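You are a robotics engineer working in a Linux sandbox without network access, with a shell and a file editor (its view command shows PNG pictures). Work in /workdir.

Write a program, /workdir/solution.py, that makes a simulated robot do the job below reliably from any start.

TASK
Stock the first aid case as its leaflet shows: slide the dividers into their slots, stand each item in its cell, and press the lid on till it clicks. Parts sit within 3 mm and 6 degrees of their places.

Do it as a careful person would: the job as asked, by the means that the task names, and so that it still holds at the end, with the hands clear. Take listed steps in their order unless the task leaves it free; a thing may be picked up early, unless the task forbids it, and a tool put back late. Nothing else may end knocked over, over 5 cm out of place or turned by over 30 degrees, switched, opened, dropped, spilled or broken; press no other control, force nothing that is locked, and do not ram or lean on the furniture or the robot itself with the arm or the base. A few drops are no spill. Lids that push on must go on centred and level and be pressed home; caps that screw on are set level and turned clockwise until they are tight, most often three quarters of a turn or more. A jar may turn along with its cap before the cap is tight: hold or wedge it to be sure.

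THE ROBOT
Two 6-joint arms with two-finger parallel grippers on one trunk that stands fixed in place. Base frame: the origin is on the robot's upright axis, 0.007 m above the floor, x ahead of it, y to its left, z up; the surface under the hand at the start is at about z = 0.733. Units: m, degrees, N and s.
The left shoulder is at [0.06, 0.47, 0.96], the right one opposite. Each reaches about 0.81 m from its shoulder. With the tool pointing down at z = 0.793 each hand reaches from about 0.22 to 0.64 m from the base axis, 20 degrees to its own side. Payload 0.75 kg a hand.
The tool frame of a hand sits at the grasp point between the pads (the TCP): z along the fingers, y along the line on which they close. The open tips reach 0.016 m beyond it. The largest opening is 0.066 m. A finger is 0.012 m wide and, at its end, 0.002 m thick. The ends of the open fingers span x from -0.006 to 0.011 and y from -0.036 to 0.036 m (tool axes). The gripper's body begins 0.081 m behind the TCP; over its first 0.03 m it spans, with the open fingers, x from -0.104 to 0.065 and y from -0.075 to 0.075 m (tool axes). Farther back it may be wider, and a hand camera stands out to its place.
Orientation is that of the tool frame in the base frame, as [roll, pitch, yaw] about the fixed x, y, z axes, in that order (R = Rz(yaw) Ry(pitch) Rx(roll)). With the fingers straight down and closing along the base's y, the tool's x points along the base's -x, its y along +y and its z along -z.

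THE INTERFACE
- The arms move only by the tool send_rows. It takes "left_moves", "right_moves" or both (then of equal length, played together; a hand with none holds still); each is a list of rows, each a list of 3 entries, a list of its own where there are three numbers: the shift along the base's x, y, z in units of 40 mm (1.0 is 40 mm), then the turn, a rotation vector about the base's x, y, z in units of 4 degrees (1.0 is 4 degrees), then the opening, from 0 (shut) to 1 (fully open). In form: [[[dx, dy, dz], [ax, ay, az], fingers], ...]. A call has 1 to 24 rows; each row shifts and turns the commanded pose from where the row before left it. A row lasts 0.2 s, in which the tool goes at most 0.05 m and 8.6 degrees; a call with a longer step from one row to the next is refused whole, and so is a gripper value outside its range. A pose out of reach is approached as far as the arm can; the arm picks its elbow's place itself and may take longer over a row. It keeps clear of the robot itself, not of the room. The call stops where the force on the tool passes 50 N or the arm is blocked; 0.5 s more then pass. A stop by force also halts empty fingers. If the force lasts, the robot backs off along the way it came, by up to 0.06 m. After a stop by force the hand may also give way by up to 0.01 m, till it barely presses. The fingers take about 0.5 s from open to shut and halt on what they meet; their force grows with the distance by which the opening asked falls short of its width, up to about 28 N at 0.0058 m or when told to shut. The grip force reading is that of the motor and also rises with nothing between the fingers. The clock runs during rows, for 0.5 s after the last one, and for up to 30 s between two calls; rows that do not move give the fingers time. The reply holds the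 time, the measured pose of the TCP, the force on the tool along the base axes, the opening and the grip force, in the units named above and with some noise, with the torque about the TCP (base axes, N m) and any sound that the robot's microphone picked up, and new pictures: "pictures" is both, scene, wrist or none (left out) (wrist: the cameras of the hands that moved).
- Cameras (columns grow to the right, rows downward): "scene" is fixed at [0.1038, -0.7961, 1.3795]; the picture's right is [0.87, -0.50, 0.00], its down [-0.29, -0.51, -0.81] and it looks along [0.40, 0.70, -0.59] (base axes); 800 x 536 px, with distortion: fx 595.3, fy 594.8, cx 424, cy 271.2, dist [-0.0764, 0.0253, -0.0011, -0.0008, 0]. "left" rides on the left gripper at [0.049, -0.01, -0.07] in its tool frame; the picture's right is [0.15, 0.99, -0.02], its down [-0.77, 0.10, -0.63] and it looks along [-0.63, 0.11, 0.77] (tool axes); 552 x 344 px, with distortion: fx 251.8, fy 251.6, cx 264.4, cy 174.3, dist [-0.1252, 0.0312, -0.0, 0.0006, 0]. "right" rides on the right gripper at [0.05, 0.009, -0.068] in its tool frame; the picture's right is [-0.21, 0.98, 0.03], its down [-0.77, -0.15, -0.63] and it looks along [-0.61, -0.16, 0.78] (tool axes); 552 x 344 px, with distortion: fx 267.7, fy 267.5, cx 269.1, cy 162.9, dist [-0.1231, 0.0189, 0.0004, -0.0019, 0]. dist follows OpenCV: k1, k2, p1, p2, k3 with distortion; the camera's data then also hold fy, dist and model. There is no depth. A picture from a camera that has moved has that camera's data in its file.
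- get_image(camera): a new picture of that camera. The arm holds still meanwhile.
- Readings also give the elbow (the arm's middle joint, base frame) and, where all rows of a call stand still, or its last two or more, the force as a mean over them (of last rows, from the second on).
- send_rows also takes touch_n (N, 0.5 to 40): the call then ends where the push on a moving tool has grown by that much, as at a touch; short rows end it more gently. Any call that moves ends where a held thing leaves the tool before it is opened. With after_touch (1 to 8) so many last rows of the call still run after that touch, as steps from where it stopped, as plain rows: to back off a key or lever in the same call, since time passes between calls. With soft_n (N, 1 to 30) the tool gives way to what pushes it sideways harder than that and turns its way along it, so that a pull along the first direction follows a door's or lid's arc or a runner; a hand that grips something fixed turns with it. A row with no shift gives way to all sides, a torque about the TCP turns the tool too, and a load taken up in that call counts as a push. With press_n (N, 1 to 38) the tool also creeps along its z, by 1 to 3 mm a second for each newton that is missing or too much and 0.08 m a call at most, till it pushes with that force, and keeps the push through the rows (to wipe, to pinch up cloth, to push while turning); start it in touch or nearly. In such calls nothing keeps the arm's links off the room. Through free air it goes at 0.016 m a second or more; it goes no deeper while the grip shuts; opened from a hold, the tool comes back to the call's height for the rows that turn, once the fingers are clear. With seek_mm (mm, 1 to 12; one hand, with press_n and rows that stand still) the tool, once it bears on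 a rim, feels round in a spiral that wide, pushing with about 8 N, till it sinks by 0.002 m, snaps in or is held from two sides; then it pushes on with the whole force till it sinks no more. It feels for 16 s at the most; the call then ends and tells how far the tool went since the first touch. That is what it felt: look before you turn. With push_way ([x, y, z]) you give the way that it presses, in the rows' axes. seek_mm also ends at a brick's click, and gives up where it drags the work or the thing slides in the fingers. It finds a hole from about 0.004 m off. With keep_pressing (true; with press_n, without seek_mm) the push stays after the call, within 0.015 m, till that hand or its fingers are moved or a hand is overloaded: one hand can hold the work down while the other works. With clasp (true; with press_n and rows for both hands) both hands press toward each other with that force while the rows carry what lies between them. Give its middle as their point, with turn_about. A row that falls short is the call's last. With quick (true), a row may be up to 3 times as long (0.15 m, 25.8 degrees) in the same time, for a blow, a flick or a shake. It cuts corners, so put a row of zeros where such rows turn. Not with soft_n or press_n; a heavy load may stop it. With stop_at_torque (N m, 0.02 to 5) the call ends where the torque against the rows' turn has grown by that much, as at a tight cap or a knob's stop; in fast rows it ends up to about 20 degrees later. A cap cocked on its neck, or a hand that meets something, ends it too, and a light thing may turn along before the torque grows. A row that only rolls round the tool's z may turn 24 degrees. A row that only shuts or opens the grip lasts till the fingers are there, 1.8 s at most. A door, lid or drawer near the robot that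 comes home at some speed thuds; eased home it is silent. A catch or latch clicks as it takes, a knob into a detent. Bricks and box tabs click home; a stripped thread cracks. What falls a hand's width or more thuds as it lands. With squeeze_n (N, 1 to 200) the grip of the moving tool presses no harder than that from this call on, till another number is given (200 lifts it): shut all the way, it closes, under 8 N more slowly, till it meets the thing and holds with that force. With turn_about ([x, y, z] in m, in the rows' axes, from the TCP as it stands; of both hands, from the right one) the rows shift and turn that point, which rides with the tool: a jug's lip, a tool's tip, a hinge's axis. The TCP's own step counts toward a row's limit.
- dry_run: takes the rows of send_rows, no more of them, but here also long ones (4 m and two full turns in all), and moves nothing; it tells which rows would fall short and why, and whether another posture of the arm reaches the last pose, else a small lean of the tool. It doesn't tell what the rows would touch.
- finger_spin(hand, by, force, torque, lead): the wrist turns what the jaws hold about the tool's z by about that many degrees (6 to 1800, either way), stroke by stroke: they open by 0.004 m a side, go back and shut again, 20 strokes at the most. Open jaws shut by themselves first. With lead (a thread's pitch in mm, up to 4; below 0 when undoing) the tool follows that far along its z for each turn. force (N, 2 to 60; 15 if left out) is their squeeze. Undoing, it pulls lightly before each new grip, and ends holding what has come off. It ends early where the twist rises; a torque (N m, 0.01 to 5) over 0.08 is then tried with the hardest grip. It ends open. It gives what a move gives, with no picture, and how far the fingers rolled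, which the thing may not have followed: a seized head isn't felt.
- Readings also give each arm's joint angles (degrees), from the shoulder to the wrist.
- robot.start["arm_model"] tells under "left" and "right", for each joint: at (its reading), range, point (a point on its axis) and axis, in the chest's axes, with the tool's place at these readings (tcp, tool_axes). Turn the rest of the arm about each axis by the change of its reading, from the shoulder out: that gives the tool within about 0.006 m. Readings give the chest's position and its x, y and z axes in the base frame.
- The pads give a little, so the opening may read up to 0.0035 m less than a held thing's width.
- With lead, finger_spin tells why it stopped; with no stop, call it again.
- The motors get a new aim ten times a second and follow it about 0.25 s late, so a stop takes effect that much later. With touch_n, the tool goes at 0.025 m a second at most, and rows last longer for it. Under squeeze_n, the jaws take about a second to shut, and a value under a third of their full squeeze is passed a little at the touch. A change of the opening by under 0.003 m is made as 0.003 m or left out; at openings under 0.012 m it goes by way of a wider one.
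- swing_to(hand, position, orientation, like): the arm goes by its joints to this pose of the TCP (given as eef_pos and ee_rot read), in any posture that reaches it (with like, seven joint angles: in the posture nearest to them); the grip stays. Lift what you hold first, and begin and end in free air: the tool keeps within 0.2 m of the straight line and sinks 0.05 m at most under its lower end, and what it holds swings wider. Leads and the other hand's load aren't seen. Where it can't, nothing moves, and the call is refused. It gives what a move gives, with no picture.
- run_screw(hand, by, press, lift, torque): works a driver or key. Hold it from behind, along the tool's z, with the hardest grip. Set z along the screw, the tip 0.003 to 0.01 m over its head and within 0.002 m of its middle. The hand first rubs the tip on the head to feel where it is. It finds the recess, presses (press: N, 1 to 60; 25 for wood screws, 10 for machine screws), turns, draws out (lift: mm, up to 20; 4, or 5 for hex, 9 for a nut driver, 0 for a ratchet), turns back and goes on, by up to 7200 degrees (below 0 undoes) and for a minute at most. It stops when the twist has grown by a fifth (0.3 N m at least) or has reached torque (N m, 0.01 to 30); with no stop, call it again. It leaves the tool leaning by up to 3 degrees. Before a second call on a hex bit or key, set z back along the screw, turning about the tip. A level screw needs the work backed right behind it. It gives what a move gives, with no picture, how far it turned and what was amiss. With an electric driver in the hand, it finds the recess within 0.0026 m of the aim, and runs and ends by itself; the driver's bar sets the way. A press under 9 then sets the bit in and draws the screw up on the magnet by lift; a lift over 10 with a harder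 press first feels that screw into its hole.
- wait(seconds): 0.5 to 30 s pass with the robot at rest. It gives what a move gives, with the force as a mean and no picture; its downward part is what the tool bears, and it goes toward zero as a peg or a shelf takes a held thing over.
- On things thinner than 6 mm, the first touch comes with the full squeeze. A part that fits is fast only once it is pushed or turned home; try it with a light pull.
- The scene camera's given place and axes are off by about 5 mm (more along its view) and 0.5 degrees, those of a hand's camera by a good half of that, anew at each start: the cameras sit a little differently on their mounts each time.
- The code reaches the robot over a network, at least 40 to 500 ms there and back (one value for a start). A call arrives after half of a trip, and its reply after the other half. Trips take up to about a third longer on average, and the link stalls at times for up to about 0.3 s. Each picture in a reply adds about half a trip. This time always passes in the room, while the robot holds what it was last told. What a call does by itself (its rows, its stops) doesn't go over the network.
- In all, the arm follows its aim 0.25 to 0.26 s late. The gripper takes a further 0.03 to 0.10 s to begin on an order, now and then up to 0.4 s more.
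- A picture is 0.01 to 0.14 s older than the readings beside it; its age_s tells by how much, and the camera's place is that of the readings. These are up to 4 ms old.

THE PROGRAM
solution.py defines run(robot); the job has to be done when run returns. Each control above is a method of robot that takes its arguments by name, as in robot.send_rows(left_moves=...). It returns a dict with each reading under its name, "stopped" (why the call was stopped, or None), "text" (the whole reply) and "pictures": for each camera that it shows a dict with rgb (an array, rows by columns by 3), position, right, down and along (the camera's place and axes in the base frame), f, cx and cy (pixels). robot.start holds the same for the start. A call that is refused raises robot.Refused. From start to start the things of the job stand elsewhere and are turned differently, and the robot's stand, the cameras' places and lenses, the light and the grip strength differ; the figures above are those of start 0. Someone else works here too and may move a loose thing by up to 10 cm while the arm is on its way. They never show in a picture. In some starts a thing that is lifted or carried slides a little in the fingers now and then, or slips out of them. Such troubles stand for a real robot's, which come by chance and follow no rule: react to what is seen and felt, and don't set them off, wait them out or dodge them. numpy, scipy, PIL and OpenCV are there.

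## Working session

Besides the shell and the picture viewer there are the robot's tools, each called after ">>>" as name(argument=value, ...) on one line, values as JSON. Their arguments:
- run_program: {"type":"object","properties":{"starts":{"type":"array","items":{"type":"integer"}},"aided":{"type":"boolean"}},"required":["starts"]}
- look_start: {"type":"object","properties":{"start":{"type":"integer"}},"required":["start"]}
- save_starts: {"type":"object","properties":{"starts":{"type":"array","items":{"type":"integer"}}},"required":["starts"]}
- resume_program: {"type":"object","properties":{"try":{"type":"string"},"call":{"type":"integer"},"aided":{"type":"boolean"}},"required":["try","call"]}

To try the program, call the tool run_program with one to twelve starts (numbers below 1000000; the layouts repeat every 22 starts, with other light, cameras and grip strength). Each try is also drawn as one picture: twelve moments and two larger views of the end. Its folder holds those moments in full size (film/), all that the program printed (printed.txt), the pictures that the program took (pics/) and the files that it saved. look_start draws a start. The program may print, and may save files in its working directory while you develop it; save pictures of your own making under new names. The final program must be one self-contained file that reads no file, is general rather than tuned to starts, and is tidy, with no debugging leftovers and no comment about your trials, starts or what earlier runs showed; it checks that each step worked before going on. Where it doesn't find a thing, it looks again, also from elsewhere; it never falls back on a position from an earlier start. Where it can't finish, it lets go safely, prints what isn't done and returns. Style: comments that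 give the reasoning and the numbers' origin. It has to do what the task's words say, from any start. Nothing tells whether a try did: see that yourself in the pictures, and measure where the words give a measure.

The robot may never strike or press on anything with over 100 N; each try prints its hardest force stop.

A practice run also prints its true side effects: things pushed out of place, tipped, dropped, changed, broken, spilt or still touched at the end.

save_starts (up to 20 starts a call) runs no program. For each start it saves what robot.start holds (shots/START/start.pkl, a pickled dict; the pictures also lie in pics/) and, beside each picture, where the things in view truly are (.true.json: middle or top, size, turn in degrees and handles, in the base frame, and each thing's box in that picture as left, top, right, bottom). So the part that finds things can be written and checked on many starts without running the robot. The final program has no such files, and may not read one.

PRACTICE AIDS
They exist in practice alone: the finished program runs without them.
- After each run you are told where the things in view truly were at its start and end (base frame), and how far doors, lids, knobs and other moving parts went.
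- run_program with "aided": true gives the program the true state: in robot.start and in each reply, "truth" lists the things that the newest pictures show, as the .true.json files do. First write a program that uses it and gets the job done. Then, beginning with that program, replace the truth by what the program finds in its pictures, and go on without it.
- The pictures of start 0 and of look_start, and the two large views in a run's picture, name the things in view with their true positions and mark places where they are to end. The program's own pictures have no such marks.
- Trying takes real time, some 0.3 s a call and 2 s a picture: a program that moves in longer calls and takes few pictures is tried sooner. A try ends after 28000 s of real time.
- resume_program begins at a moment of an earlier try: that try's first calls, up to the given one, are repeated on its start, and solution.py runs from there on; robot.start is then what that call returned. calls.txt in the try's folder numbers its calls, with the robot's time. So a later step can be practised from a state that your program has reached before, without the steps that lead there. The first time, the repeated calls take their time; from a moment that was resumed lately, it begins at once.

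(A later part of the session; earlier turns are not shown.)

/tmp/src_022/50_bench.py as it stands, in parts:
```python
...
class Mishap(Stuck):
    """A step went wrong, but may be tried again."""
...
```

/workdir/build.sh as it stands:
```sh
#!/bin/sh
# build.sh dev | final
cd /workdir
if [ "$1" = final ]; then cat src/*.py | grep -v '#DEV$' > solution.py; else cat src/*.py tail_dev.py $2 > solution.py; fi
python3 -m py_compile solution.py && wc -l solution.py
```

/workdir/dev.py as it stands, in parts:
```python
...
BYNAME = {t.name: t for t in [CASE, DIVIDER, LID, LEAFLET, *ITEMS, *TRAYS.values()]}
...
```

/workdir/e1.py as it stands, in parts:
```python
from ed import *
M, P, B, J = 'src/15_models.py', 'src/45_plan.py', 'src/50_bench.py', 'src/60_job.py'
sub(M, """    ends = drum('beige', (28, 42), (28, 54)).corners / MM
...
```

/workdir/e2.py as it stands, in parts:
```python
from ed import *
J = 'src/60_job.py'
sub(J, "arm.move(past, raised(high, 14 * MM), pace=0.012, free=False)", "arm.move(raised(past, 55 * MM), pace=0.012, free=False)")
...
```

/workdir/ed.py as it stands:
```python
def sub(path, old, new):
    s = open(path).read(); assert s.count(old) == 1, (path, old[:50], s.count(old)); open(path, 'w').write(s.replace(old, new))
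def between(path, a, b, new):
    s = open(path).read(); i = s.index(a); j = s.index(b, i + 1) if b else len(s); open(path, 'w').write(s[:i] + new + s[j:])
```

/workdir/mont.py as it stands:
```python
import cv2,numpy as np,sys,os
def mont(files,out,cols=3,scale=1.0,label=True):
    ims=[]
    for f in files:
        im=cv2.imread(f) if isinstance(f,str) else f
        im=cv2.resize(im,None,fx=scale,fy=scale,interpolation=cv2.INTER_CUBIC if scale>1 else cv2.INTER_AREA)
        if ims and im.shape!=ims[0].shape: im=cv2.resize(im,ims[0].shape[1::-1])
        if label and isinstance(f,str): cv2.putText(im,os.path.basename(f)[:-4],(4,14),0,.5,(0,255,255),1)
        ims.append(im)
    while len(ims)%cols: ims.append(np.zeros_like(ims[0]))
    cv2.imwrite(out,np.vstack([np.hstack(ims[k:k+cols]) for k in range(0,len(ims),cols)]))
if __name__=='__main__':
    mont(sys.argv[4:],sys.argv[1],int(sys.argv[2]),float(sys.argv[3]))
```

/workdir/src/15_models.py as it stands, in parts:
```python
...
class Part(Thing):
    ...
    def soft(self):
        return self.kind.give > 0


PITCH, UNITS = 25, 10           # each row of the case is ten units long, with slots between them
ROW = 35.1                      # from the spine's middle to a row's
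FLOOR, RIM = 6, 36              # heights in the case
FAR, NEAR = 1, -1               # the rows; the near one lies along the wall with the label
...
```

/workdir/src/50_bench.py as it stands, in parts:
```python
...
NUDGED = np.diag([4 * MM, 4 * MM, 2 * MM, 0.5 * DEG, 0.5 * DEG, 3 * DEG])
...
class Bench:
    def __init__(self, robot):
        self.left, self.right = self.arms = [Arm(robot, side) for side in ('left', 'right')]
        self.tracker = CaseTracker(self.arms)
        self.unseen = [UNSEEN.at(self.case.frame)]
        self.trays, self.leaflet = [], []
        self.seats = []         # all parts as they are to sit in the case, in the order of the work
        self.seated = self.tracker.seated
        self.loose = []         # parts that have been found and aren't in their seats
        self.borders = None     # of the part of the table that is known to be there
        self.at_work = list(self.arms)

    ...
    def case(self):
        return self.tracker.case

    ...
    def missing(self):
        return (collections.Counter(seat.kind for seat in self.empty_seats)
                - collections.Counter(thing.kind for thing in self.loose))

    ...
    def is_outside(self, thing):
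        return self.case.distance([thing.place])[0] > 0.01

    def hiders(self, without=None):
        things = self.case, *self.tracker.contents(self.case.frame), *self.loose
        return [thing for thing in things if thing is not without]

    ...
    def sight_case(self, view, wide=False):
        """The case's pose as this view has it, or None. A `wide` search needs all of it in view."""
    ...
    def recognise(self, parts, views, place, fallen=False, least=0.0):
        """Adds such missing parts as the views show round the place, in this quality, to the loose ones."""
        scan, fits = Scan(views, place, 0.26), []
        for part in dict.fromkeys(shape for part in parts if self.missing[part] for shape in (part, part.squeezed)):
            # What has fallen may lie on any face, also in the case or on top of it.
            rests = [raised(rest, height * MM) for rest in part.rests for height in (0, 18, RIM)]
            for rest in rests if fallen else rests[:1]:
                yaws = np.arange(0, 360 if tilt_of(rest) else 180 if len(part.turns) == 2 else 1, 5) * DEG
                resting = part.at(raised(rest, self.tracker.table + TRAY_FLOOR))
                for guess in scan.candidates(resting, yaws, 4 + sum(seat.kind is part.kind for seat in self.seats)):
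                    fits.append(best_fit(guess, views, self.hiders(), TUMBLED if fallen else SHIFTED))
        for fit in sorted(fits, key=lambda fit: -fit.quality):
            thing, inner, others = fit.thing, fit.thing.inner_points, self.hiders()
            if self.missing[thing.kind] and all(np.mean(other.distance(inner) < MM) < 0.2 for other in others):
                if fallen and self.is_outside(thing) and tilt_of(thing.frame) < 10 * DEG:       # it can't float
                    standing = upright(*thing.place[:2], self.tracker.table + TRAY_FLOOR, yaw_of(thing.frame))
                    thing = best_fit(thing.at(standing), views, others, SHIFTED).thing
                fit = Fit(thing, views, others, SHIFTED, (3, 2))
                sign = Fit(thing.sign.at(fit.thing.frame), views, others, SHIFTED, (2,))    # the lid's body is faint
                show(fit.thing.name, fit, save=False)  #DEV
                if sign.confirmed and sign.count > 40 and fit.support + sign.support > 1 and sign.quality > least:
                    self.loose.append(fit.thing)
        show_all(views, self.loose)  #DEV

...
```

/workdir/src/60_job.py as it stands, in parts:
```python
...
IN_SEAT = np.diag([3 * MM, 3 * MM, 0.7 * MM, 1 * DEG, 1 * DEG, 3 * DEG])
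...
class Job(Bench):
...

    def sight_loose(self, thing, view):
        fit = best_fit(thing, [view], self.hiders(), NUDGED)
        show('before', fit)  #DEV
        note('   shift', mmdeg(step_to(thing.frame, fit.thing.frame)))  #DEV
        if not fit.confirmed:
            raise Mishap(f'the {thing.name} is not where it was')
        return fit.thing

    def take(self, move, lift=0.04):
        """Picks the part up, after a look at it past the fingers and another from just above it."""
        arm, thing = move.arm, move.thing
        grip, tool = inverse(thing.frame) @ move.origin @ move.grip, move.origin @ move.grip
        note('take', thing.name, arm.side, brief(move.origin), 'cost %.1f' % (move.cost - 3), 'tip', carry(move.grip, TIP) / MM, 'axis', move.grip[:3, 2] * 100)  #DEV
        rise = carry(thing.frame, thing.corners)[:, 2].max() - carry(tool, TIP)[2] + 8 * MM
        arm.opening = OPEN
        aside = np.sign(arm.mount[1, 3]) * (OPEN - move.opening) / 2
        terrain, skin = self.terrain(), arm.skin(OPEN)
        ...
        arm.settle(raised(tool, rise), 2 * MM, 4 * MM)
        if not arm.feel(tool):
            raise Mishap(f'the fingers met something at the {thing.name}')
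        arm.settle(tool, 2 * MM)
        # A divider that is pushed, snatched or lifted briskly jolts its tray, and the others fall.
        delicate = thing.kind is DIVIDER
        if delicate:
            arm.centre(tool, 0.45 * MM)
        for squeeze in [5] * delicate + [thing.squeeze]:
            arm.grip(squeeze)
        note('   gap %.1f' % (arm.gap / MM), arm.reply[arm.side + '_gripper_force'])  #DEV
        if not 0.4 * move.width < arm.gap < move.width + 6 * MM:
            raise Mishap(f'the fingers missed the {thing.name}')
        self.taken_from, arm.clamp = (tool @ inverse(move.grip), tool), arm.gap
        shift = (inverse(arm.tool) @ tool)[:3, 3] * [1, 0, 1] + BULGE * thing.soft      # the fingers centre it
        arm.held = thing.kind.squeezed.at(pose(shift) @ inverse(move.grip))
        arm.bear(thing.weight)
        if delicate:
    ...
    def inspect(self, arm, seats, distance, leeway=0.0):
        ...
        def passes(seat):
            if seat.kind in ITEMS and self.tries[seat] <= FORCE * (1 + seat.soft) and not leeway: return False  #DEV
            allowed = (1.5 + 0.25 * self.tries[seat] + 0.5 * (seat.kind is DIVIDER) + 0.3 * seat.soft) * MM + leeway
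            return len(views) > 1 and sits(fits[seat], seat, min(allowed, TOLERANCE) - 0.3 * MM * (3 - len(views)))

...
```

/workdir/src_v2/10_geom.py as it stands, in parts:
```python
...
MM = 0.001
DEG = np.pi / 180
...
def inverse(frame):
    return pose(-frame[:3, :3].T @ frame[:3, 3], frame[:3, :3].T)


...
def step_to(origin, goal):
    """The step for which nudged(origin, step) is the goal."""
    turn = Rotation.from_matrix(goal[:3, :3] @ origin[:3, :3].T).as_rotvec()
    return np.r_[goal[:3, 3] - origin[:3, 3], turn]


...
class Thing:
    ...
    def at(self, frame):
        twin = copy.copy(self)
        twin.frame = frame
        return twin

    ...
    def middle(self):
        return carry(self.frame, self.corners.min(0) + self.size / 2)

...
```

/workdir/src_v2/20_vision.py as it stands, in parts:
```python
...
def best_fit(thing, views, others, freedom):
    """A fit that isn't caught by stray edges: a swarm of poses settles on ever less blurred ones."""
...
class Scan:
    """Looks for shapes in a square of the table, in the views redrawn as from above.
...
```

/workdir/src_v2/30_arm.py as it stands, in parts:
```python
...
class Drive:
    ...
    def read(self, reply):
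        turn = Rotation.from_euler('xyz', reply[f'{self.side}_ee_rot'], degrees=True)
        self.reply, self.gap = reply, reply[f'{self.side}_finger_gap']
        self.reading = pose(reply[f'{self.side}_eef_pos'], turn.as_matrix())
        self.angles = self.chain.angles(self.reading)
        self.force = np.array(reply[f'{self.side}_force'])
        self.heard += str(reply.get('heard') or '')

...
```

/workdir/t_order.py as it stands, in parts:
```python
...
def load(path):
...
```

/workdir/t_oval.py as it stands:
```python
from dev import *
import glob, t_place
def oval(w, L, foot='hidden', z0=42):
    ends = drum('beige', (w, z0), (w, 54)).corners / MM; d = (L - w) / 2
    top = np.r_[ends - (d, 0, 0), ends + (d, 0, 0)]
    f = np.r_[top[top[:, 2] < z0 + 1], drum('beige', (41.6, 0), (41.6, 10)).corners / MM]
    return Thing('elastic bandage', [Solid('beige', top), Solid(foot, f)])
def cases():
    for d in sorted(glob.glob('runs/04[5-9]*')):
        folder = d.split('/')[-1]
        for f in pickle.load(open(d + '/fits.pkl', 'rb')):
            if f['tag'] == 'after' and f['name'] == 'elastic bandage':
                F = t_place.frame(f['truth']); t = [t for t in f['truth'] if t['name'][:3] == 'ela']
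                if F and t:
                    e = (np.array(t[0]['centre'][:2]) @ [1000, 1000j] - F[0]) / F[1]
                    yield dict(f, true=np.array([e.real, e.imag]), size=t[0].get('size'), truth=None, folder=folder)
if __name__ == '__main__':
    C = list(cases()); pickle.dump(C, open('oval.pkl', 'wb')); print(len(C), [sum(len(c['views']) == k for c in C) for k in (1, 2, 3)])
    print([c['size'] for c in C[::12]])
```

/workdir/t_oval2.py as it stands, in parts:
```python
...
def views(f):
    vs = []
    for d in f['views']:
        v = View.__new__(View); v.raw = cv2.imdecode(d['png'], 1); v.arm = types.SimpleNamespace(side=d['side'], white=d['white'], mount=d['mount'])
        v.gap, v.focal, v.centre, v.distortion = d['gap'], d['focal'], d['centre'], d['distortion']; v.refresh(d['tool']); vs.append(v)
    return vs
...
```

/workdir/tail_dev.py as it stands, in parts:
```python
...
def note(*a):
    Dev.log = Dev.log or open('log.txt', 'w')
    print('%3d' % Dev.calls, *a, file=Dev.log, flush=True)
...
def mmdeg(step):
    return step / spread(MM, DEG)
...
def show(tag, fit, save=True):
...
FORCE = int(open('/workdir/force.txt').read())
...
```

```bash
cd /workdir/runs/051_start179 && python3 ../../mont.py /workdir/m.jpg 3 0.62 d276*before.jpg d278*before.jpg d291*near.jpg d299_196_after.jpg d301_201_after.jpg d301_202_after.jpg d302_203_before.jpg d304_204_before.jpg d335_222_after.jpg; cd /workdir; python3 - <<'EOF'
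import pickle,glob
for d in sorted(glob.glob('runs/04[5-9]*')+glob.glob('runs/051*')):
    s,R=pickle.load(open(d+'/replies.pkl','rb'))
    g=lambda T:[ (t.get('size'),t.get('foot_top_z')) for t in T if t['name'][:3]=='ela']
    print(d[5:],g(s['truth']),g(R[-1][2].get('truth',[])))
EOF
```

```text
045_start100 [(None, None)] [(None, None)]
045_start111 [(None, None)] [(None, None)]
045_start90 [(None, None)] [(None, None)]
045_start91 [(None, None)] [(None, None)]
045_start92 [(None, None)] [(None, None)]
045_start93 [(None, None)] [(None, None)]
046_start132 [(None, None)] [(None, None)]
046_start138 [(None, None)] [(None, None)]
046_start142 [(None, None)] [(None, None)]
046_start144 [(None, None)] [(None, None)]
046_start145 [(None, None)] [(None, None)]
046_start148 [(None, None)] [(None, None)]
046_start150 [(None, None)] [(None, None)]
046_start153 [(None, None)] [(None, None)]
047_start150 [(None, None)] [(None, None)]
047_start160 [(None, None)] [(None, None)]
047_start161 [(None, None)] [(None, None)]
047_start162 [(None, None)] [(None, None)]
047_start163 [(None, None)] [(None, None)]
047_start164 [(None, None)] [(None, None)]
047_start165 [(None, None)] [(None, None)]
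047_start166 [(None, None)] [(None, None)]
048_start167 [(None, None)] [(None, None)]
048_start168 [(None, None)] [(None, None)]
048_start169 [(None, None)] [(None, None)]
048_start170 [(None, None)] [(None, None)]
048_start171 [(None, None)] [(None, None)]
048_start172 [(None, None)] [(None, None)]
048_start173 [(None, None)] [(None, None)]
048_start174 [(None, None)] [(None, None)]
049_start175 [(None, None)] [(None, None)]
049_start177 [(None, None)] [(None, None)]
049_start178 [(None, None)] [(None, None)]
049_start181 [(None, None)] [(None, None)]
049_start188 [(None, None)] [(None, None)]
049_start189 [(None, None)] [(None, None)]
051_start179 [(None, None)] [(None, None)]
051_start180 [(None, None)] [(None, None)]
051_start207 [(None, None)] [(None, None)]
051_start209 [(None, None)] [(None, None)]
```

View /workdir/m.jpg

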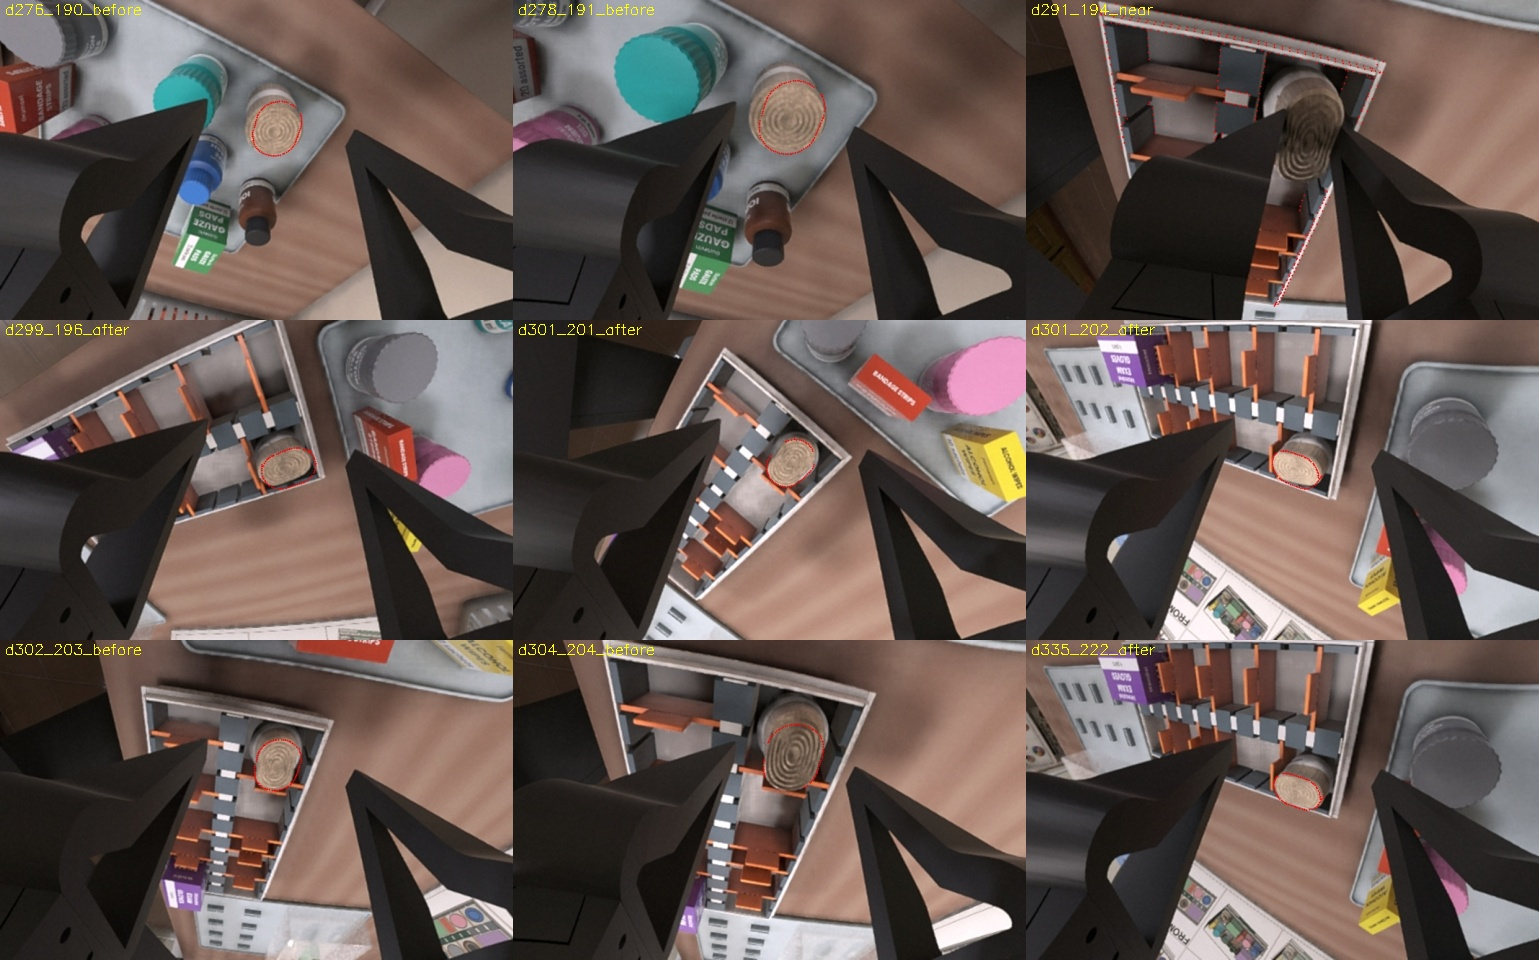

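```bash
cd /workdir && cat > t_z.py <<'EOF'
import glob, re, sys, numpy as np, collections
np.set_printoptions(precision=1, suppress=True, linewidth=200)
E = collections.defaultdict(list); S = collections.defaultdict(list)
for f in sorted(g for p in sys.argv[1:] for g in glob.glob(f'runs/{p}*/log.txt')):
    L = open(f).read().split('\n'); name = ''; n = 0
    for k, l in enumerate(L):
        w = l.split()
        if len(w) < 3: continue
        if w[1] == 'take': name = w[2][:3]; n = 0
        if w[1] == 'shift':
            n += 1
            if n == 2: S[name].append(np.array(l[l.index('[') + 1:l.index(']')].split(), float)[:3])
        if w[1] == 'truth' and w[2][:3] == name and 'fit near' in L[k - 1]:
            a, b = (np.array(x.split(), float) for x in re.findall(r'\[(.*?)\]', l))
            if b[2] < 65: E[name].append(a - b)
            if b[2] < 65 and abs(a - b)[2] > 3: print(f[5:-8], w[0], name, a - b)
for n, e in E.items(): print(n, len(e), np.mean(e, 0), np.std(e, 0), '2nd look', np.mean(S[n], 0), np.std(S[n], 0), np.abs(S[n]).max(0))
EOF
python3 t_z.py 046 047 048 049 051
```

```text
046_start150 258 ela [ 5.1 -0.6  7.6]
046_start150 278 ela [-2.4 -0.5  4. ]
047_start150 425 ela [-2.1 -0.2 -3.7]
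049_start175 307 ela [ 1.9 -0.4  4.8]
051_start179 291 ela [-2.7 -0.9 -8. ]
ela 42 [ 0.  -0.3  0.7] [1.3 0.6 2.1] 2nd look [-0.3  0.2 -0.7] [0.8 1.9 2.4] [ 3.4  8.8 11.7]
exa 35 [-0.3  0.1  1.1] [0.6 0.7 0.5] 2nd look [-0.2 -0.1  0.1] [0.5 0.6 0.4] [1.2 2.1 1.3]
iod 33 [0.5 0.  0.8] [0.6 0.4 0.5] 2nd look [-0.2  0.   0.6] [0.3 0.3 0.3] [0.7 0.9 1.5]
eye 33 [-0.  -0.5  1. ] [0.4 0.8 0.5] 2nd look [-0.1  0.1  0.4] [0.5 0.3 0.6] [2.  0.9 2.9]
bur 34 [ 0.2 -0.5  0.7] [0.6 0.5 0.6] 2nd look [-0.1  0.1 -0. ] [0.4 0.2 0.3] [1.7 0.6 1. ]
ban 41 [-0.4 -0.4  1.1] [0.8 0.5 0.6] 2nd look [-0.2  0.2  0.3] [0.4 0.4 0.6] [1.2 1.5 2.2]
gau 35 [-0.1 -0.3  1.1] [0.7 0.5 0.7] 2nd look [-0.1  0.   0. ] [0.5 0.3 0.5] [2.4 0.6 2.4]
cot 4 [ 0.3 -0.2  1. ] [0.4 0.5 0.6] 2nd look [-0.3  0.1  0.3] [0.4 0.3 0.5] [1.6 1.3 1.6]
```

```bash
cd /workdir && for r in 046_start150 047_start150 049_start175; do echo $r; grep -A9 "take elastic" runs/$r/log.txt | grep "take\|shift\|gap" | tr -s ' ' | cut -c1-90; done
```

```text
046_start150
221 take elastic bandage left (306.1 467.1 748.7 y46.0 t0.0) cost 1.9 tip [ 0. 0. 43.] axi
224 shift [ 2.4 -0.3 0.7 0.1 0.1 0.3]
226 shift [-1. -0.2 0.4 0.1 -0.2 0.6]
229 gap 30.1 0.8
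242 take elastic bandage right (361.4 -68.4 752.7 y122.5 t1.9) cost 1.0 tip [ 0. 0. 43.] a
245 shift [ 2.3 -0.8 2.3 0.3 0.3 -0.5]
247 shift [-1.7 5.8 -8.2 -0.2 0. 1.8]
251 gap 25.2 1.0
264 take elastic bandage right (364.2 -76.5 753.6 y-68.6 t2.1) cost 1.2 tip [ 0. 0. 43.] a
266 shift [-0.6 -2.3 -4. 0.4 0.1 -0.5]
268 shift [ 0.5 0.9 0.9 -0.1 -0.1 -0.2]
271 gap 25.3 0.9
285 take elastic bandage right (363.8 -70.6 753.6 y-62.7 t1.9) cost 2.5 tip [ 0. 0. 43.] a
286 shift [0.9 1.7 1.1 0. 0. 4.6]
292 take elastic bandage right (374.8 -75.2 809.8 y19.9 t78.8) cost 3.0 tip [ 0. 0. 37.] a
293 shift [-0.7 -0.7 -0.8 -0. 0.2 -0.4]
296 take elastic bandage right (368.9 -72.7 755.4 y-26.9 t2.9) cost 0.8 tip [ 0. 0. 37.] a
298 shift [-2.1 4.7 0.7 -0.1 0.3 -0.5]
301 take elastic bandage right (357.0 -67.8 755.1 y-107.8 t5.8) cost 1.5 tip [ 0. 0. 37.] 
303 shift [-0.6 0.5 0.8 0.1 0. 0.7]
305 shift [-1.4 2.9 0.3 -0. -0.1 0. ]
310 gap 24.9 1.8
332 take elastic bandage right (307.4 -73.1 775.6 y19.2 t94.8) cost 8.1 tip [ 0. 0. 37.] a
333 shift [-7.6 -0.3 0.2 0. -0.1 -1.7]
338 take elastic bandage right (358.5 -75.0 753.0 y56.5 t0.0) cost 1.8 tip [ 0. 0. 37.] ax
339 shift [ 3.2 -4.5 -0.5 0.1 0.1 0.1]
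345 take elastic bandage right (325.1 -104.7 811.7 y-157.9 t102.0) cost 7.8 tip [ 0. 0. 37
347 shift [ 3.1 1.1 -1.4 -0. 0.1 -1. ]
351 TEXT taken
047_start150
390 take elastic bandage left (306.7 469.2 747.5 y27.5 t1.5) cost 1.9 tip [ 0. 0. 37.] axi
392 shift [ 1.6 -1.9 2.7 0.1 0.2 -0.6]
394 shift [-0.9 0.1 -0.2 -0.1 0.1 -0.2]
397 gap 30.4 0.3
410 take elastic bandage right (373.5 -65.0 754.7 y122.5 t0.6) cost 0.8 tip [ 0. 0. 37.] a
413 shift [ 4.1 -2.7 3.2 0.2 0.1 5.6]
415 shift [-0.4 -0.1 -0.7 0. -0.2 0.2]
418 gap 25.5 0.5
621 take elastic bandage right (374.0 -61.6 754.7 y112.2 t1.2) cost 0.8 tip [ 0. 0. 37.] a
624 shift [ 3. -0.5 -2.6 -0.2 0.1 2.6]
626 shift [-0.8 -1.9 1.9 0.1 -0.1 -1.7]
630 gap 25.2 1.5
049_start175
269 take elastic bandage left (256.0 518.3 749.2 y44.9 t0.0) cost 1.1 tip [ 0. 0. 37.] axi
270 shift [ 0.5 -0.8 1.1 0.3 -0.4 -0.2]
272 shift [ 0.3 0.3 -0.2 -0.1 -0.1 0. ]
275 gap 30.4 0.8
294 take elastic bandage left (484.3 81.0 752.3 y-7.0 t1.6) cost 1.6 tip [ 0. 0. 43.] axis
295 shift [-0.1 -0.5 -1.1 -0.2 0. -2.1]
297 shift [-1.2 0.2 -2. -0.3 -0.2 -0.1]
300 gap 22.7 1.4
```

```bash
cd /workdir && cat > t_oval3.py <<'EOF'
from t_oval import *
import types
from multiprocessing import Pool
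from t_oval2 import views, C
W = [(30, 40.6, .7, 1), (30, 40.6, .7, 0), (30, 40.6, .3, 0), (29, 41.2, .7, 0), (28, 40.6, .7, 0), (30, 40.6, .7, .4)]
def one(c):
    vs = views(c); others = [BYNAME[n].at(F) for n, F in c['others']]; out = []
    for w, L, z, t in W:
        f = best_fit(oval(w, L).at(c['guess']), vs, others, np.diag([3 * MM, 3 * MM, z * MM, t * DEG, t * DEG, 3 * DEG]))
        e = f.thing.middle[:2] / MM - c['true']
        out.append([*(c['guess'][:2, :2].T @ e), f.merit, f.support])
    return out
if __name__ == '__main__':
    cv2.setNumThreads(1)
    R = np.array(Pool(2).map(one, C))
    for k, w in enumerate(W): print(w, R[:, k].mean(0), R[:, k, :2].std(0), np.sort(np.linalg.norm(R[:, k, :2], axis=1))[-4:])
EOF
OMP_NUM_THREADS=1 timeout 550 python3 t_oval3.py 2>&1 | tail
```

```text
(30, 40.6, 0.7, 1) [-0.13  0.08  0.48  0.7 ] [0.71 0.7 ] [1.49 1.62 2.09 2.27]
(30, 40.6, 0.7, 0) [-0.02  0.05  0.48  0.68] [1.14 0.95] [2.2  2.3  3.97 4.51]
(30, 40.6, 0.3, 0) [-0.15  0.15  0.48  0.67] [0.96 0.87] [2.13 2.19 2.35 2.56]
(29, 41.2, 0.7, 0) [-0.09  0.06  0.48  0.68] [1.26 0.91] [2.31 2.53 3.74 4.45]
(28, 40.6, 0.7, 0) [-0.18  0.    0.49  0.69] [1.37 0.98] [2.81 3.66 4.36 5.49]
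(30, 40.6, 0.7, 0.4) [-0.07  0.05  0.47  0.68] [0.94 0.9 ] [1.9  2.23 3.17 3.34]
```

```bash
cd /workdir && cat > t_oval4.py <<'EOF'
from t_oval import *
from multiprocessing import Pool
from t_oval2 import views, C
def one(c):
    vs = views(c); others = [BYNAME[n].at(F) for n, F in c['others']]
    f = best_fit(oval(30, 40.6).at(c['guess']), vs, others, IN_SEAT); R = c['guess'][:2, :2].T
    return [*R @ (f.thing.middle[:2] / MM - (100, -35.1)), *R @ (c['true'] - (100, -35.1))]
if __name__ == '__main__':
    cv2.setNumThreads(1)
    R = np.array(Pool(2).map(one, C))
    for c, r in sorted(zip(C, R), key=lambda e: -max(np.hypot(*e[1][:2]), np.hypot(*e[1][2:])))[:22]: print(c['folder'], c['call'], len(c['views']), r.round(1), '%.1f %.1f' % (np.hypot(*r[:2]), np.hypot(*r[2:])))
    print(len(R), np.cov(R.T))
EOF
OMP_NUM_THREADS=1 timeout 550 python3 t_oval4.py 2>&1 | tail -28
```

```text
047_start162 516 2 [2.1 4.2 2.  3.8] 4.7 4.3
047_start162 517 3 [2.2 4.2 2.  3.8] 4.7 4.3
045_start100 258 2 [-3.8  0.9 -2.7  0.7] 3.9 2.8
046_start150 263 2 [-3.1 -1.3 -3.7 -0.4] 3.4 3.7
046_start150 264 3 [-3.  -1.  -3.7 -0.4] 3.2 3.7
046_start150 285 3 [-2.8  1.6 -1.5  1.2] 3.2 1.9
049_start175 293 2 [ 1.8 -2.1  1.3 -2.9] 2.7 3.2
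049_start175 294 3 [ 1.8 -2.   1.3 -2.9] 2.7 3.2
047_start150 409 2 [-0.6 -1.8 -0.5 -3. ] 1.9 3.0
047_start150 410 3 [-0.6 -1.8 -0.5 -3. ] 1.9 3.0
047_start150 621 3 [2.9 0.6 1.8 0. ] 3.0 1.8
047_start150 620 2 [2.9 0.5 1.8 0. ] 3.0 1.8
045_start100 259 3 [-2.9  0.4 -2.7  0.7] 2.9 2.8
046_start150 284 2 [-2.2  1.7 -1.5  1.2] 2.8 1.9
049_start175 536 2 [ 2.   0.4  2.7 -0.7] 2.0 2.8
047_start165 464 2 [-0.3 -1.6 -0.8 -2.7] 1.6 2.8
049_start175 313 2 [ 1.7  0.2  2.7 -0.6] 1.7 2.8
047_start165 276 2 [-0.4 -1.8 -1.9 -2. ] 1.8 2.7
047_start165 277 3 [-0.9 -2.  -1.9 -2. ] 2.2 2.7
045_start93 429 2 [-1.6 -0.9 -1.6 -1.6] 1.8 2.3
049_start189 269 2 [ 1.9  0.2  2.2 -0.3] 1.9 2.2
049_start189 443 2 [ 1.   0.2  2.2 -0.3] 1.0 2.2
68 [[2.28 0.32 2.01 0.08]
 [0.32 1.53 0.55 1.34]
 [2.01 0.55 2.26 0.25]
 [0.08 1.34 0.25 1.64]]
```

```bash
cd /workdir && cat > e3.py <<'EOF'
from ed import *
M, P, B, J = 'src/15_models.py', 'src/45_plan.py', 'src/50_bench.py', 'src/60_job.py'
sub(M, """        return self.kind.give > 0
""", """        return self.kind.give > 0

    @property
    def dented(self):
        return self.solids is not self.kind.solids
""")
sub(B, "        self.borders = None ", "        self.gripped = set()    # the kinds of part that the fingers have closed on\n        self.borders = None ")
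sub(B, """        scan, fits = Scan(views, place, 0.26), []
        for part in dict.fromkeys(shape for part in parts if self.missing[part] for shape in (part, part.squeezed)):
""", """        scan, fits, parts = Scan(views, place, 0.26), [], list(filter(self.missing.get, parts))
        for part in dict.fromkeys(parts + [part.squeezed for part in parts if part in self.gripped]):
""")
between(J, '    def sight_loose(', '    def take(', '''    def sight_loose(self, thing, view):
        """The part as this view has it. A dent has no sure size, so it tells less than the table or the case."""
        fit = best_fit(thing, [view], self.hiders(), NUDGED * [1, 1, not thing.dented, 1, 1, 1])
        show('before', fit)  #DEV
        note('   shift', mmdeg(step_to(thing.frame, fit.thing.frame)))  #DEV
        if not fit.confirmed:
            raise Mishap(f'the {thing.name} is not where it was')
        if not thing.dented or self.is_outside(thing):
            return fit.thing
        in_case = inverse(self.case.frame) @ thing.frame
        self.sight_case(view)
        return thing.at(self.case.frame @ in_case)

''')
sub(J, "        for squeeze in [5] * delicate + [thing.squeeze]:\n", "        self.gripped.add(thing.kind)\n        for squeeze in [5] * delicate + [thing.squeeze]:\n")
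sub(J, "self.tries[seat] <= FORCE * (1 + seat.soft) and", "self.tries[seat] <= FORCE * seat.soft and")
EOF
python3 e3.py && echo 2 > force.txt && echo 7 > stop_at.txt && ./build.sh dev
```

```text
2273 solution.py
```

```bash
cd /workdir && echo 9 > stop_at.txt && ./build.sh dev && cat src/42_leaflet.py | tail -25
```

```text
2273 solution.py

    light, visible = shade(np.linspace(-0.12, 0.12, 60), np.linspace(-0.06, 0.06, 30))
    lengths = {item.name: int(np.ceil(item.size[0] / MM / PITCH)) for item in ITEMS}

    @functools.lru_cache(maxsize=None)
    def cell(item, filled):
        row, first = (FAR, NEAR)[filled // UNITS], filled % UNITS
        last = first + lengths[item.name]
        seat, steps = seat_at(row, (first + last) / 2), np.linspace(-0.31, 0.31, 9)
        ink = shade(seat[0, 3] + steps * item.size[0], seat[1, 3] + steps * item.size[1])[0] / light
        misfit = np.sum((ink - INKS[item.colour]) ** 2) if last <= UNITS else np.inf
        return misfit, (item.at(seat),) + (DIVIDER.at(seat_at(row, last)),) * (last < UNITS)

    @functools.lru_cache(maxsize=None)
    def best(items, filled):
        orders = [(cell(item, filled), best(items - {item}, filled + lengths[item.name])) for item in items]
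        return min(((one[0] + rest[0], one[1] + rest[1]) for one, rest in orders),
                   key=lambda order: order[0], default=(0, ()))

    misfit, seats = best(frozenset(ITEMS), 0)
    note('leaflet misfit %.3f' % misfit, visible)  #DEV
    if misfit > 0.3 or visible < 0.97:
        return None
    # The fingers sink into the soft roll, so they wouldn't pass its neighbour: it is the first item to go in.
    return sorted(seats, key=lambda seat: (seat.kind is not DIVIDER, not seat.soft))
```

>>> run_program(starts=[179,182,183,184,185,186], aided=true)

```text
start 179: the program ran to its end; ended at 890 s after 327 calls; force stops 0; side effects: none; picture: runs/052_start179/film.png
truly, at the start (base frame, m): first aid case middle [0.529, -0.022, 0.752], turned -96.0 degrees; case divider middle [0.317, -0.186, 0.76], turned -114.0 degrees; case divider middle [0.324, -0.26, 0.76], turned 84.0 degrees; case divider middle [0.288, -0.316, 0.76], turned 72.0 degrees; case divider middle [0.288, -0.412, 0.76], turned 90.0 degrees; case divider middle [0.385, -0.241, 0.76], turned 64.0 degrees; case divider middle [0.362, -0.296, 0.76], turned 86.0 degrees; case divider middle [0.356, -0.323, 0.76], turned 82.0 degrees; case divider middle [0.349, -0.429, 0.76], turned 84.0 degrees; eye wash bottle middle [0.484, 0.331, 0.772], turned 137.0 degrees; burn gel jar middle [0.498, 0.217, 0.766], turned 123.0 degrees; bandage strip box middle [0.452, 0.187, 0.771], turned -98.0 degrees; gauze pad box middle [0.585, 0.349, 0.767], turned -8.0 degrees; elastic bandage middle [0.419, 0.377, 0.765]; exam glove box middle [0.58, 0.273, 0.769], turned -51.0 degrees; iodine bottle middle [0.52, 0.397, 0.773], turned 93.0 degrees
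truly, at the end (base frame, m): first aid case middle [0.358, 0.022, 0.752], turned 82.0 degrees; case divider middle [0.339, 0.126, 0.762], turned 82.0 degrees; case divider middle [0.332, 0.077, 0.762], turned -98.0 degrees; case divider middle [0.382, -0.057, 0.762], turned -98.0 degrees; case divider middle [0.389, -0.007, 0.762], turned -98.0 degrees; case divider middle [0.404, 0.091, 0.762], turned -98.0 degrees; case divider middle [0.393, 0.018, 0.762], turned -98.0 degrees; case divider middle [0.316, -0.022, 0.762], turned -98.0 degrees; case divider middle [0.324, 0.028, 0.762], turned -98.0 degrees; eye wash bottle middle [0.484, 0.331, 0.772], turned 137.0 degrees; burn gel jar middle [0.498, 0.217, 0.766], turned 123.0 degrees; bandage strip box middle [0.452, 0.187, 0.771], turned -98.0 degrees; gauze pad box middle [0.585, 0.349, 0.767], turned -8.0 degrees; elastic bandage middle [0.409, 0.116, 0.767]; exam glove box middle [0.31, -0.059, 0.771], turned -98.0 degrees; iodine bottle middle [0.52, 0.397, 0.773], turned 93.0 degrees
Trying again, as no grip takes the divider to its place.
Not done, as stop. Still to be put in place: iodine bottle, cotton ball jar, cold spray can, alcohol wipe box, eye wash bottle, burn gel jar, bandage strip box, gauze pad box, lid.
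calls 327 cpu 144

start 182: the program ran to its end; ended at 855 s after 323 calls; force stops 0; side effects: none; picture: runs/052_start182/film.png
truly, at the start (base frame, m): first aid case middle [0.481, 0.113, 0.76], turned -85.0 degrees; case divider middle [0.287, -0.081, 0.768], turned 71.0 degrees; case divider middle [0.282, -0.163, 0.768], turned 89.0 degrees; case divider middle [0.281, -0.243, 0.768], turned 98.0 degrees; case divider middle [0.28, -0.291, 0.768], turned 89.0 degrees; case divider middle [0.343, -0.122, 0.768], turned 88.0 degrees; case divider middle [0.327, -0.149, 0.768], turned 83.0 degrees; case divider middle [0.354, -0.242, 0.768], turned 91.0 degrees; case divider middle [0.345, -0.279, 0.768], turned 98.0 degrees; eye wash bottle middle [0.311, 0.333, 0.78], turned 130.0 degrees; burn gel jar middle [0.402, 0.531, 0.774], turned 97.0 degrees; bandage strip box middle [0.416, 0.316, 0.779], turned 78.0 degrees; gauze pad box middle [0.478, 0.524, 0.775], turned -95.0 degrees; elastic bandage middle [0.328, 0.416, 0.774]; exam glove box middle [0.478, 0.402, 0.777], turned -177.0 degrees; iodine bottle middle [0.337, 0.528, 0.781], turned -128.0 degrees
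truly, at the end (base frame, m): first aid case middle [0.359, 0.035, 0.76], turned -1.0 degrees; case divider middle [0.31, 0.07, 0.77], turned -1.0 degrees; case divider middle [0.283, 0.001, 0.77], turned -1.0 degrees; case divider middle [0.358, -0.001, 0.77], turned 179.0 degrees; case divider middle [0.433, -0.002, 0.77], turned 179.0 degrees; case divider middle [0.41, 0.069, 0.77], turned 179.0 degrees; case divider middle [0.46, 0.068, 0.77], turned -1.0 degrees; case divider middle [0.36, 0.069, 0.77], turned 179.0 degrees; case divider middle [0.333, 0.0, 0.77], turned 179.0 degrees; eye wash bottle middle [0.311, 0.333, 0.78], turned 130.0 degrees; burn gel jar middle [0.402, 0.531, 0.774], turned 97.0 degrees; bandage strip box middle [0.416, 0.316, 0.779], turned 78.0 degrees; gauze pad box middle [0.478, 0.524, 0.775], turned -95.0 degrees; elastic bandage middle [0.458, -0.003, 0.774]; exam glove box middle [0.273, 0.071, 0.779], turned 178.0 degrees; iodine bottle middle [0.337, 0.528, 0.781], turned -128.0 degrees
Not done, as stop. Still to be put in place: iodine bottle, cotton ball jar, cold spray can, alcohol wipe box, eye wash bottle, burn gel jar, bandage strip box, gauze pad box, lid.
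calls 323 cpu 74

start 183: the program ran to its end; ended at 838 s after 333 calls; force stops 0; side effects: none; picture: runs/052_start183/film.png
truly, at the start (base frame, m): first aid case middle [0.487, 0.11, 0.757], turned -78.0 degrees; case divider middle [0.34, -0.137, 0.765], turned 98.0 degrees; case divider middle [0.349, -0.2, 0.765], turned 98.0 degrees; case divider middle [0.366, -0.248, 0.765], turned 110.0 degrees; case divider middle [0.363, -0.35, 0.765], turned 80.0 degrees; case divider middle [0.412, -0.116, 0.765], turned 92.0 degrees; case divider middle [0.419, -0.173, 0.765], turned -90.0 degrees; case divider middle [0.422, -0.263, 0.765], turned 96.0 degrees; case divider middle [0.442, -0.302, 0.765], turned -87.0 degrees; eye wash bottle middle [0.294, 0.307, 0.777], turned 8.0 degrees; burn gel jar middle [0.276, 0.503, 0.771], turned 50.0 degrees; bandage strip box middle [0.48, 0.311, 0.776], turned 105.0 degrees; gauze pad box middle [0.461, 0.381, 0.772], turned -157.0 degrees; elastic bandage middle [0.303, 0.398, 0.77]; exam glove box middle [0.45, 0.499, 0.774], turned 61.0 degrees; iodine bottle middle [0.357, 0.515, 0.778], turned -106.0 degrees
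truly, at the end (base frame, m): first aid case middle [0.391, 0.039, 0.757], turned 11.0 degrees; case divider middle [0.335, 0.063, 0.767], turned -169.0 degrees; case divider middle [0.483, 0.093, 0.767], turned -169.0 degrees; case divider middle [0.373, 0.0, 0.767], turned -169.0 degrees; case divider middle [0.471, 0.019, 0.767], turned -169.0 degrees; case divider middle [0.384, 0.073, 0.767], turned -169.0 degrees; case divider middle [0.433, 0.083, 0.767], turned 12.0 degrees; case divider middle [0.324, -0.011, 0.767], turned -169.0 degrees; case divider middle [0.398, 0.005, 0.767], turned 11.0 degrees; eye wash bottle middle [0.294, 0.307, 0.777], turned 8.0 degrees; burn gel jar middle [0.276, 0.503, 0.771], turned 50.0 degrees; bandage strip box middle [0.48, 0.311, 0.776], turned 105.0 degrees; gauze pad box middle [0.461, 0.381, 0.772], turned -157.0 degrees; elastic bandage middle [0.495, 0.022, 0.772]; exam glove box middle [0.298, 0.056, 0.776], turned 11.0 degrees; iodine bottle middle [0.357, 0.515, 0.778], turned -106.0 degrees
Not done, as stop. Still to be put in place: iodine bottle, cotton ball jar, cold spray can, alcohol wipe box, eye wash bottle, burn gel jar, bandage strip box, gauze pad box, lid.
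calls 333 cpu 71

start 184: the program ran to its end; ended at 879 s after 326 calls; force stops 0; side effects: none; picture: runs/052_start184/film.png
truly, at the start (base frame, m): first aid case middle [0.535, -0.003, 0.76], turned -99.0 degrees; case divider middle [0.342, -0.148, 0.767], turned 73.0 degrees; case divider middle [0.31, -0.232, 0.767], turned 87.0 degrees; case divider middle [0.297, -0.268, 0.767], turned 71.0 degrees; case divider middle [0.279, -0.34, 0.767], turned 73.0 degrees; case divider middle [0.401, -0.177, 0.767], turned 73.0 degrees; case divider middle [0.377, -0.211, 0.767], turned 91.0 degrees; case divider middle [0.376, -0.291, 0.767], turned 78.0 degrees; case divider middle [0.345, -0.37, 0.767], turned 71.0 degrees; eye wash bottle middle [0.495, 0.322, 0.779], turned -68.0 degrees; burn gel jar middle [0.572, 0.334, 0.773], turned -15.0 degrees; bandage strip box middle [0.522, 0.228, 0.778], turned 82.0 degrees; gauze pad box middle [0.638, 0.297, 0.774], turned 174.0 degrees; exam glove box middle [0.649, 0.387, 0.776], turned 89.0 degrees; iodine bottle middle [0.556, 0.276, 0.78], turned -50.0 degrees; cotton ball jar middle [0.463, 0.253, 0.773], turned 137.0 degrees
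truly, at the end (base frame, m): first aid case middle [0.394, 0.045, 0.76], turned 70.0 degrees; case divider middle [0.361, 0.057, 0.769], turned -110.0 degrees; case divider middle [0.427, 0.033, 0.769], turned -110.0 degrees; case divider middle [0.453, 0.104, 0.769], turned -110.0 degrees; case divider middle [0.418, 0.01, 0.769], turned -111.0 degrees; case divider middle [0.379, 0.104, 0.769], turned -110.0 degrees; case divider middle [0.401, -0.037, 0.769], turned -110.0 degrees; case divider middle [0.343, 0.01, 0.769], turned -111.0 degrees; case divider middle [0.396, 0.151, 0.769], turned 70.0 degrees; eye wash bottle middle [0.495, 0.322, 0.779], turned -68.0 degrees; burn gel jar middle [0.572, 0.334, 0.773], turned -15.0 degrees; bandage strip box middle [0.522, 0.228, 0.778], turned 82.0 degrees; gauze pad box middle [0.638, 0.297, 0.774], turned 174.0 degrees; elastic bandage middle [0.462, 0.127, 0.774]; exam glove box middle [0.331, -0.024, 0.778], turned 69.0 degrees; iodine bottle middle [0.556, 0.276, 0.78], turned -50.0 degrees
Not done, as stop. Still to be put in place: iodine bottle, cotton ball jar, cold spray can, alcohol wipe box, eye wash bottle, burn gel jar, bandage strip box, gauze pad box, lid.
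calls 326 cpu 77

start 185: the program ran to its end; ended at 821 s after 333 calls; force stops 0; side effects: none; picture: runs/052_start185/film.png
truly, at the start (base frame, m): first aid case middle [0.557, -0.07, 0.765], turned -104.0 degrees; case divider middle [0.405, -0.236, 0.772], turned 75.0 degrees; case divider middle [0.348, -0.321, 0.772], turned 70.0 degrees; case divider middle [0.341, -0.349, 0.772], turned 68.0 degrees; case divider middle [0.303, -0.414, 0.772], turned 61.0 degrees; case divider middle [0.456, -0.293, 0.772], turned 72.0 degrees; case divider middle [0.402, -0.336, 0.772], turned 44.0 degrees; case divider middle [0.404, -0.379, 0.772], turned 59.0 degrees; case divider middle [0.38, -0.429, 0.772], turned 43.0 degrees; eye wash bottle middle [0.458, 0.302, 0.784], turned 55.0 degrees; burn gel jar middle [0.445, 0.247, 0.778], turned -148.0 degrees; bandage strip box middle [0.505, 0.123, 0.783], turned 70.0 degrees; gauze pad box middle [0.606, 0.223, 0.779], turned 157.0 degrees; elastic bandage middle [0.405, 0.17, 0.777]; exam glove box middle [0.599, 0.307, 0.781], turned 82.0 degrees; iodine bottle middle [0.485, 0.172, 0.785], turned -43.0 degrees
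truly, at the end (base frame, m): first aid case middle [0.418, 0.011, 0.765], turned -15.0 degrees; case divider middle [0.475, 0.031, 0.775], turned 165.0 degrees; case divider middle [0.409, -0.024, 0.775], turned 165.0 degrees; case divider middle [0.481, -0.043, 0.775], turned 165.0 degrees; case divider middle [0.385, -0.016, 0.775], turned 165.0 degrees; case divider middle [0.427, 0.044, 0.775], turned 165.0 degrees; case divider middle [0.524, 0.018, 0.775], turned 165.0 degrees; case divider middle [0.337, -0.003, 0.775], turned 165.0 degrees; case divider middle [0.379, 0.057, 0.775], turned 165.0 degrees; eye wash bottle middle [0.458, 0.302, 0.784], turned 55.0 degrees; burn gel jar middle [0.445, 0.247, 0.778], turned -148.0 degrees; bandage strip box middle [0.505, 0.123, 0.783], turned 70.0 degrees; gauze pad box middle [0.606, 0.223, 0.779], turned 157.0 degrees; elastic bandage middle [0.506, -0.049, 0.78]; exam glove box middle [0.343, 0.068, 0.783], turned 165.0 degrees; iodine bottle middle [0.485, 0.172, 0.785], turned -43.0 degrees
Not done, as stop. Still to be put in place: iodine bottle, cotton ball jar, cold spray can, alcohol wipe box, eye wash bottle, burn gel jar, bandage strip box, gauze pad box, lid.
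calls 333 cpu 76

start 186: the program ran to its end; ended at 848 s after 313 calls; force stops 0; side effects: none; picture: runs/052_start186/film.png
truly, at the start (base frame, m): first aid case middle [0.452, -0.003, 0.753], turned -101.0 degrees; case divider middle [0.285, -0.203, 0.76], turned 90.0 degrees; case divider middle [0.277, -0.279, 0.76], turned 84.0 degrees; case divider middle [0.274, -0.325, 0.76], turned 66.0 degrees; case divider middle [0.281, -0.389, 0.76], turned 99.0 degrees; case divider middle [0.354, -0.2, 0.76], turned 79.0 degrees; case divider middle [0.339, -0.268, 0.76], turned 91.0 degrees; case divider middle [0.342, -0.327, 0.76], turned 71.0 degrees; case divider middle [0.33, -0.414, 0.76], turned 84.0 degrees; eye wash bottle middle [0.408, 0.336, 0.772], turned 128.0 degrees; burn gel jar middle [0.317, 0.434, 0.766], turned 68.0 degrees; bandage strip box middle [0.397, 0.229, 0.771], turned 74.0 degrees; gauze pad box middle [0.491, 0.417, 0.767], turned -32.0 degrees; elastic bandage middle [0.331, 0.233, 0.765]; exam glove box middle [0.584, 0.322, 0.765], turned 78.0 degrees; iodine bottle middle [0.322, 0.358, 0.773], turned -131.0 degrees
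truly, at the end (base frame, m): first aid case middle [0.375, 0.037, 0.753], turned 39.0 degrees; case divider middle [0.354, 0.064, 0.762], turned -141.0 degrees; case divider middle [0.396, 0.01, 0.762], turned -141.0 degrees; case divider middle [0.455, 0.057, 0.762], turned -141.0 degrees; case divider middle [0.377, -0.005, 0.762], turned -141.0 degrees; case divider middle [0.314, 0.034, 0.762], turned -141.0 degrees; case divider middle [0.393, 0.096, 0.762], turned -141.0 degrees; case divider middle [0.431, 0.127, 0.762], turned -141.0 degrees; case divider middle [0.339, -0.037, 0.762], turned -141.0 degrees; eye wash bottle middle [0.408, 0.336, 0.772], turned 128.0 degrees; burn gel jar middle [0.317, 0.434, 0.766], turned 68.0 degrees; bandage strip box middle [0.397, 0.229, 0.771], turned 74.0 degrees; elastic bandage middle [0.475, 0.072, 0.767]; exam glove box middle [0.286, 0.009, 0.771], turned 39.0 degrees; iodine bottle middle [0.322, 0.358, 0.773], turned -131.0 degrees; cotton ball jar middle [0.393, 0.283, 0.766], turned 94.0 degrees
Not done, as stop. Still to be put in place: iodine bottle, cotton ball jar, cold spray can, alcohol wipe box, eye wash bottle, burn gel jar, bandage strip box, gauze pad box, lid.
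calls 313 cpu 83
```

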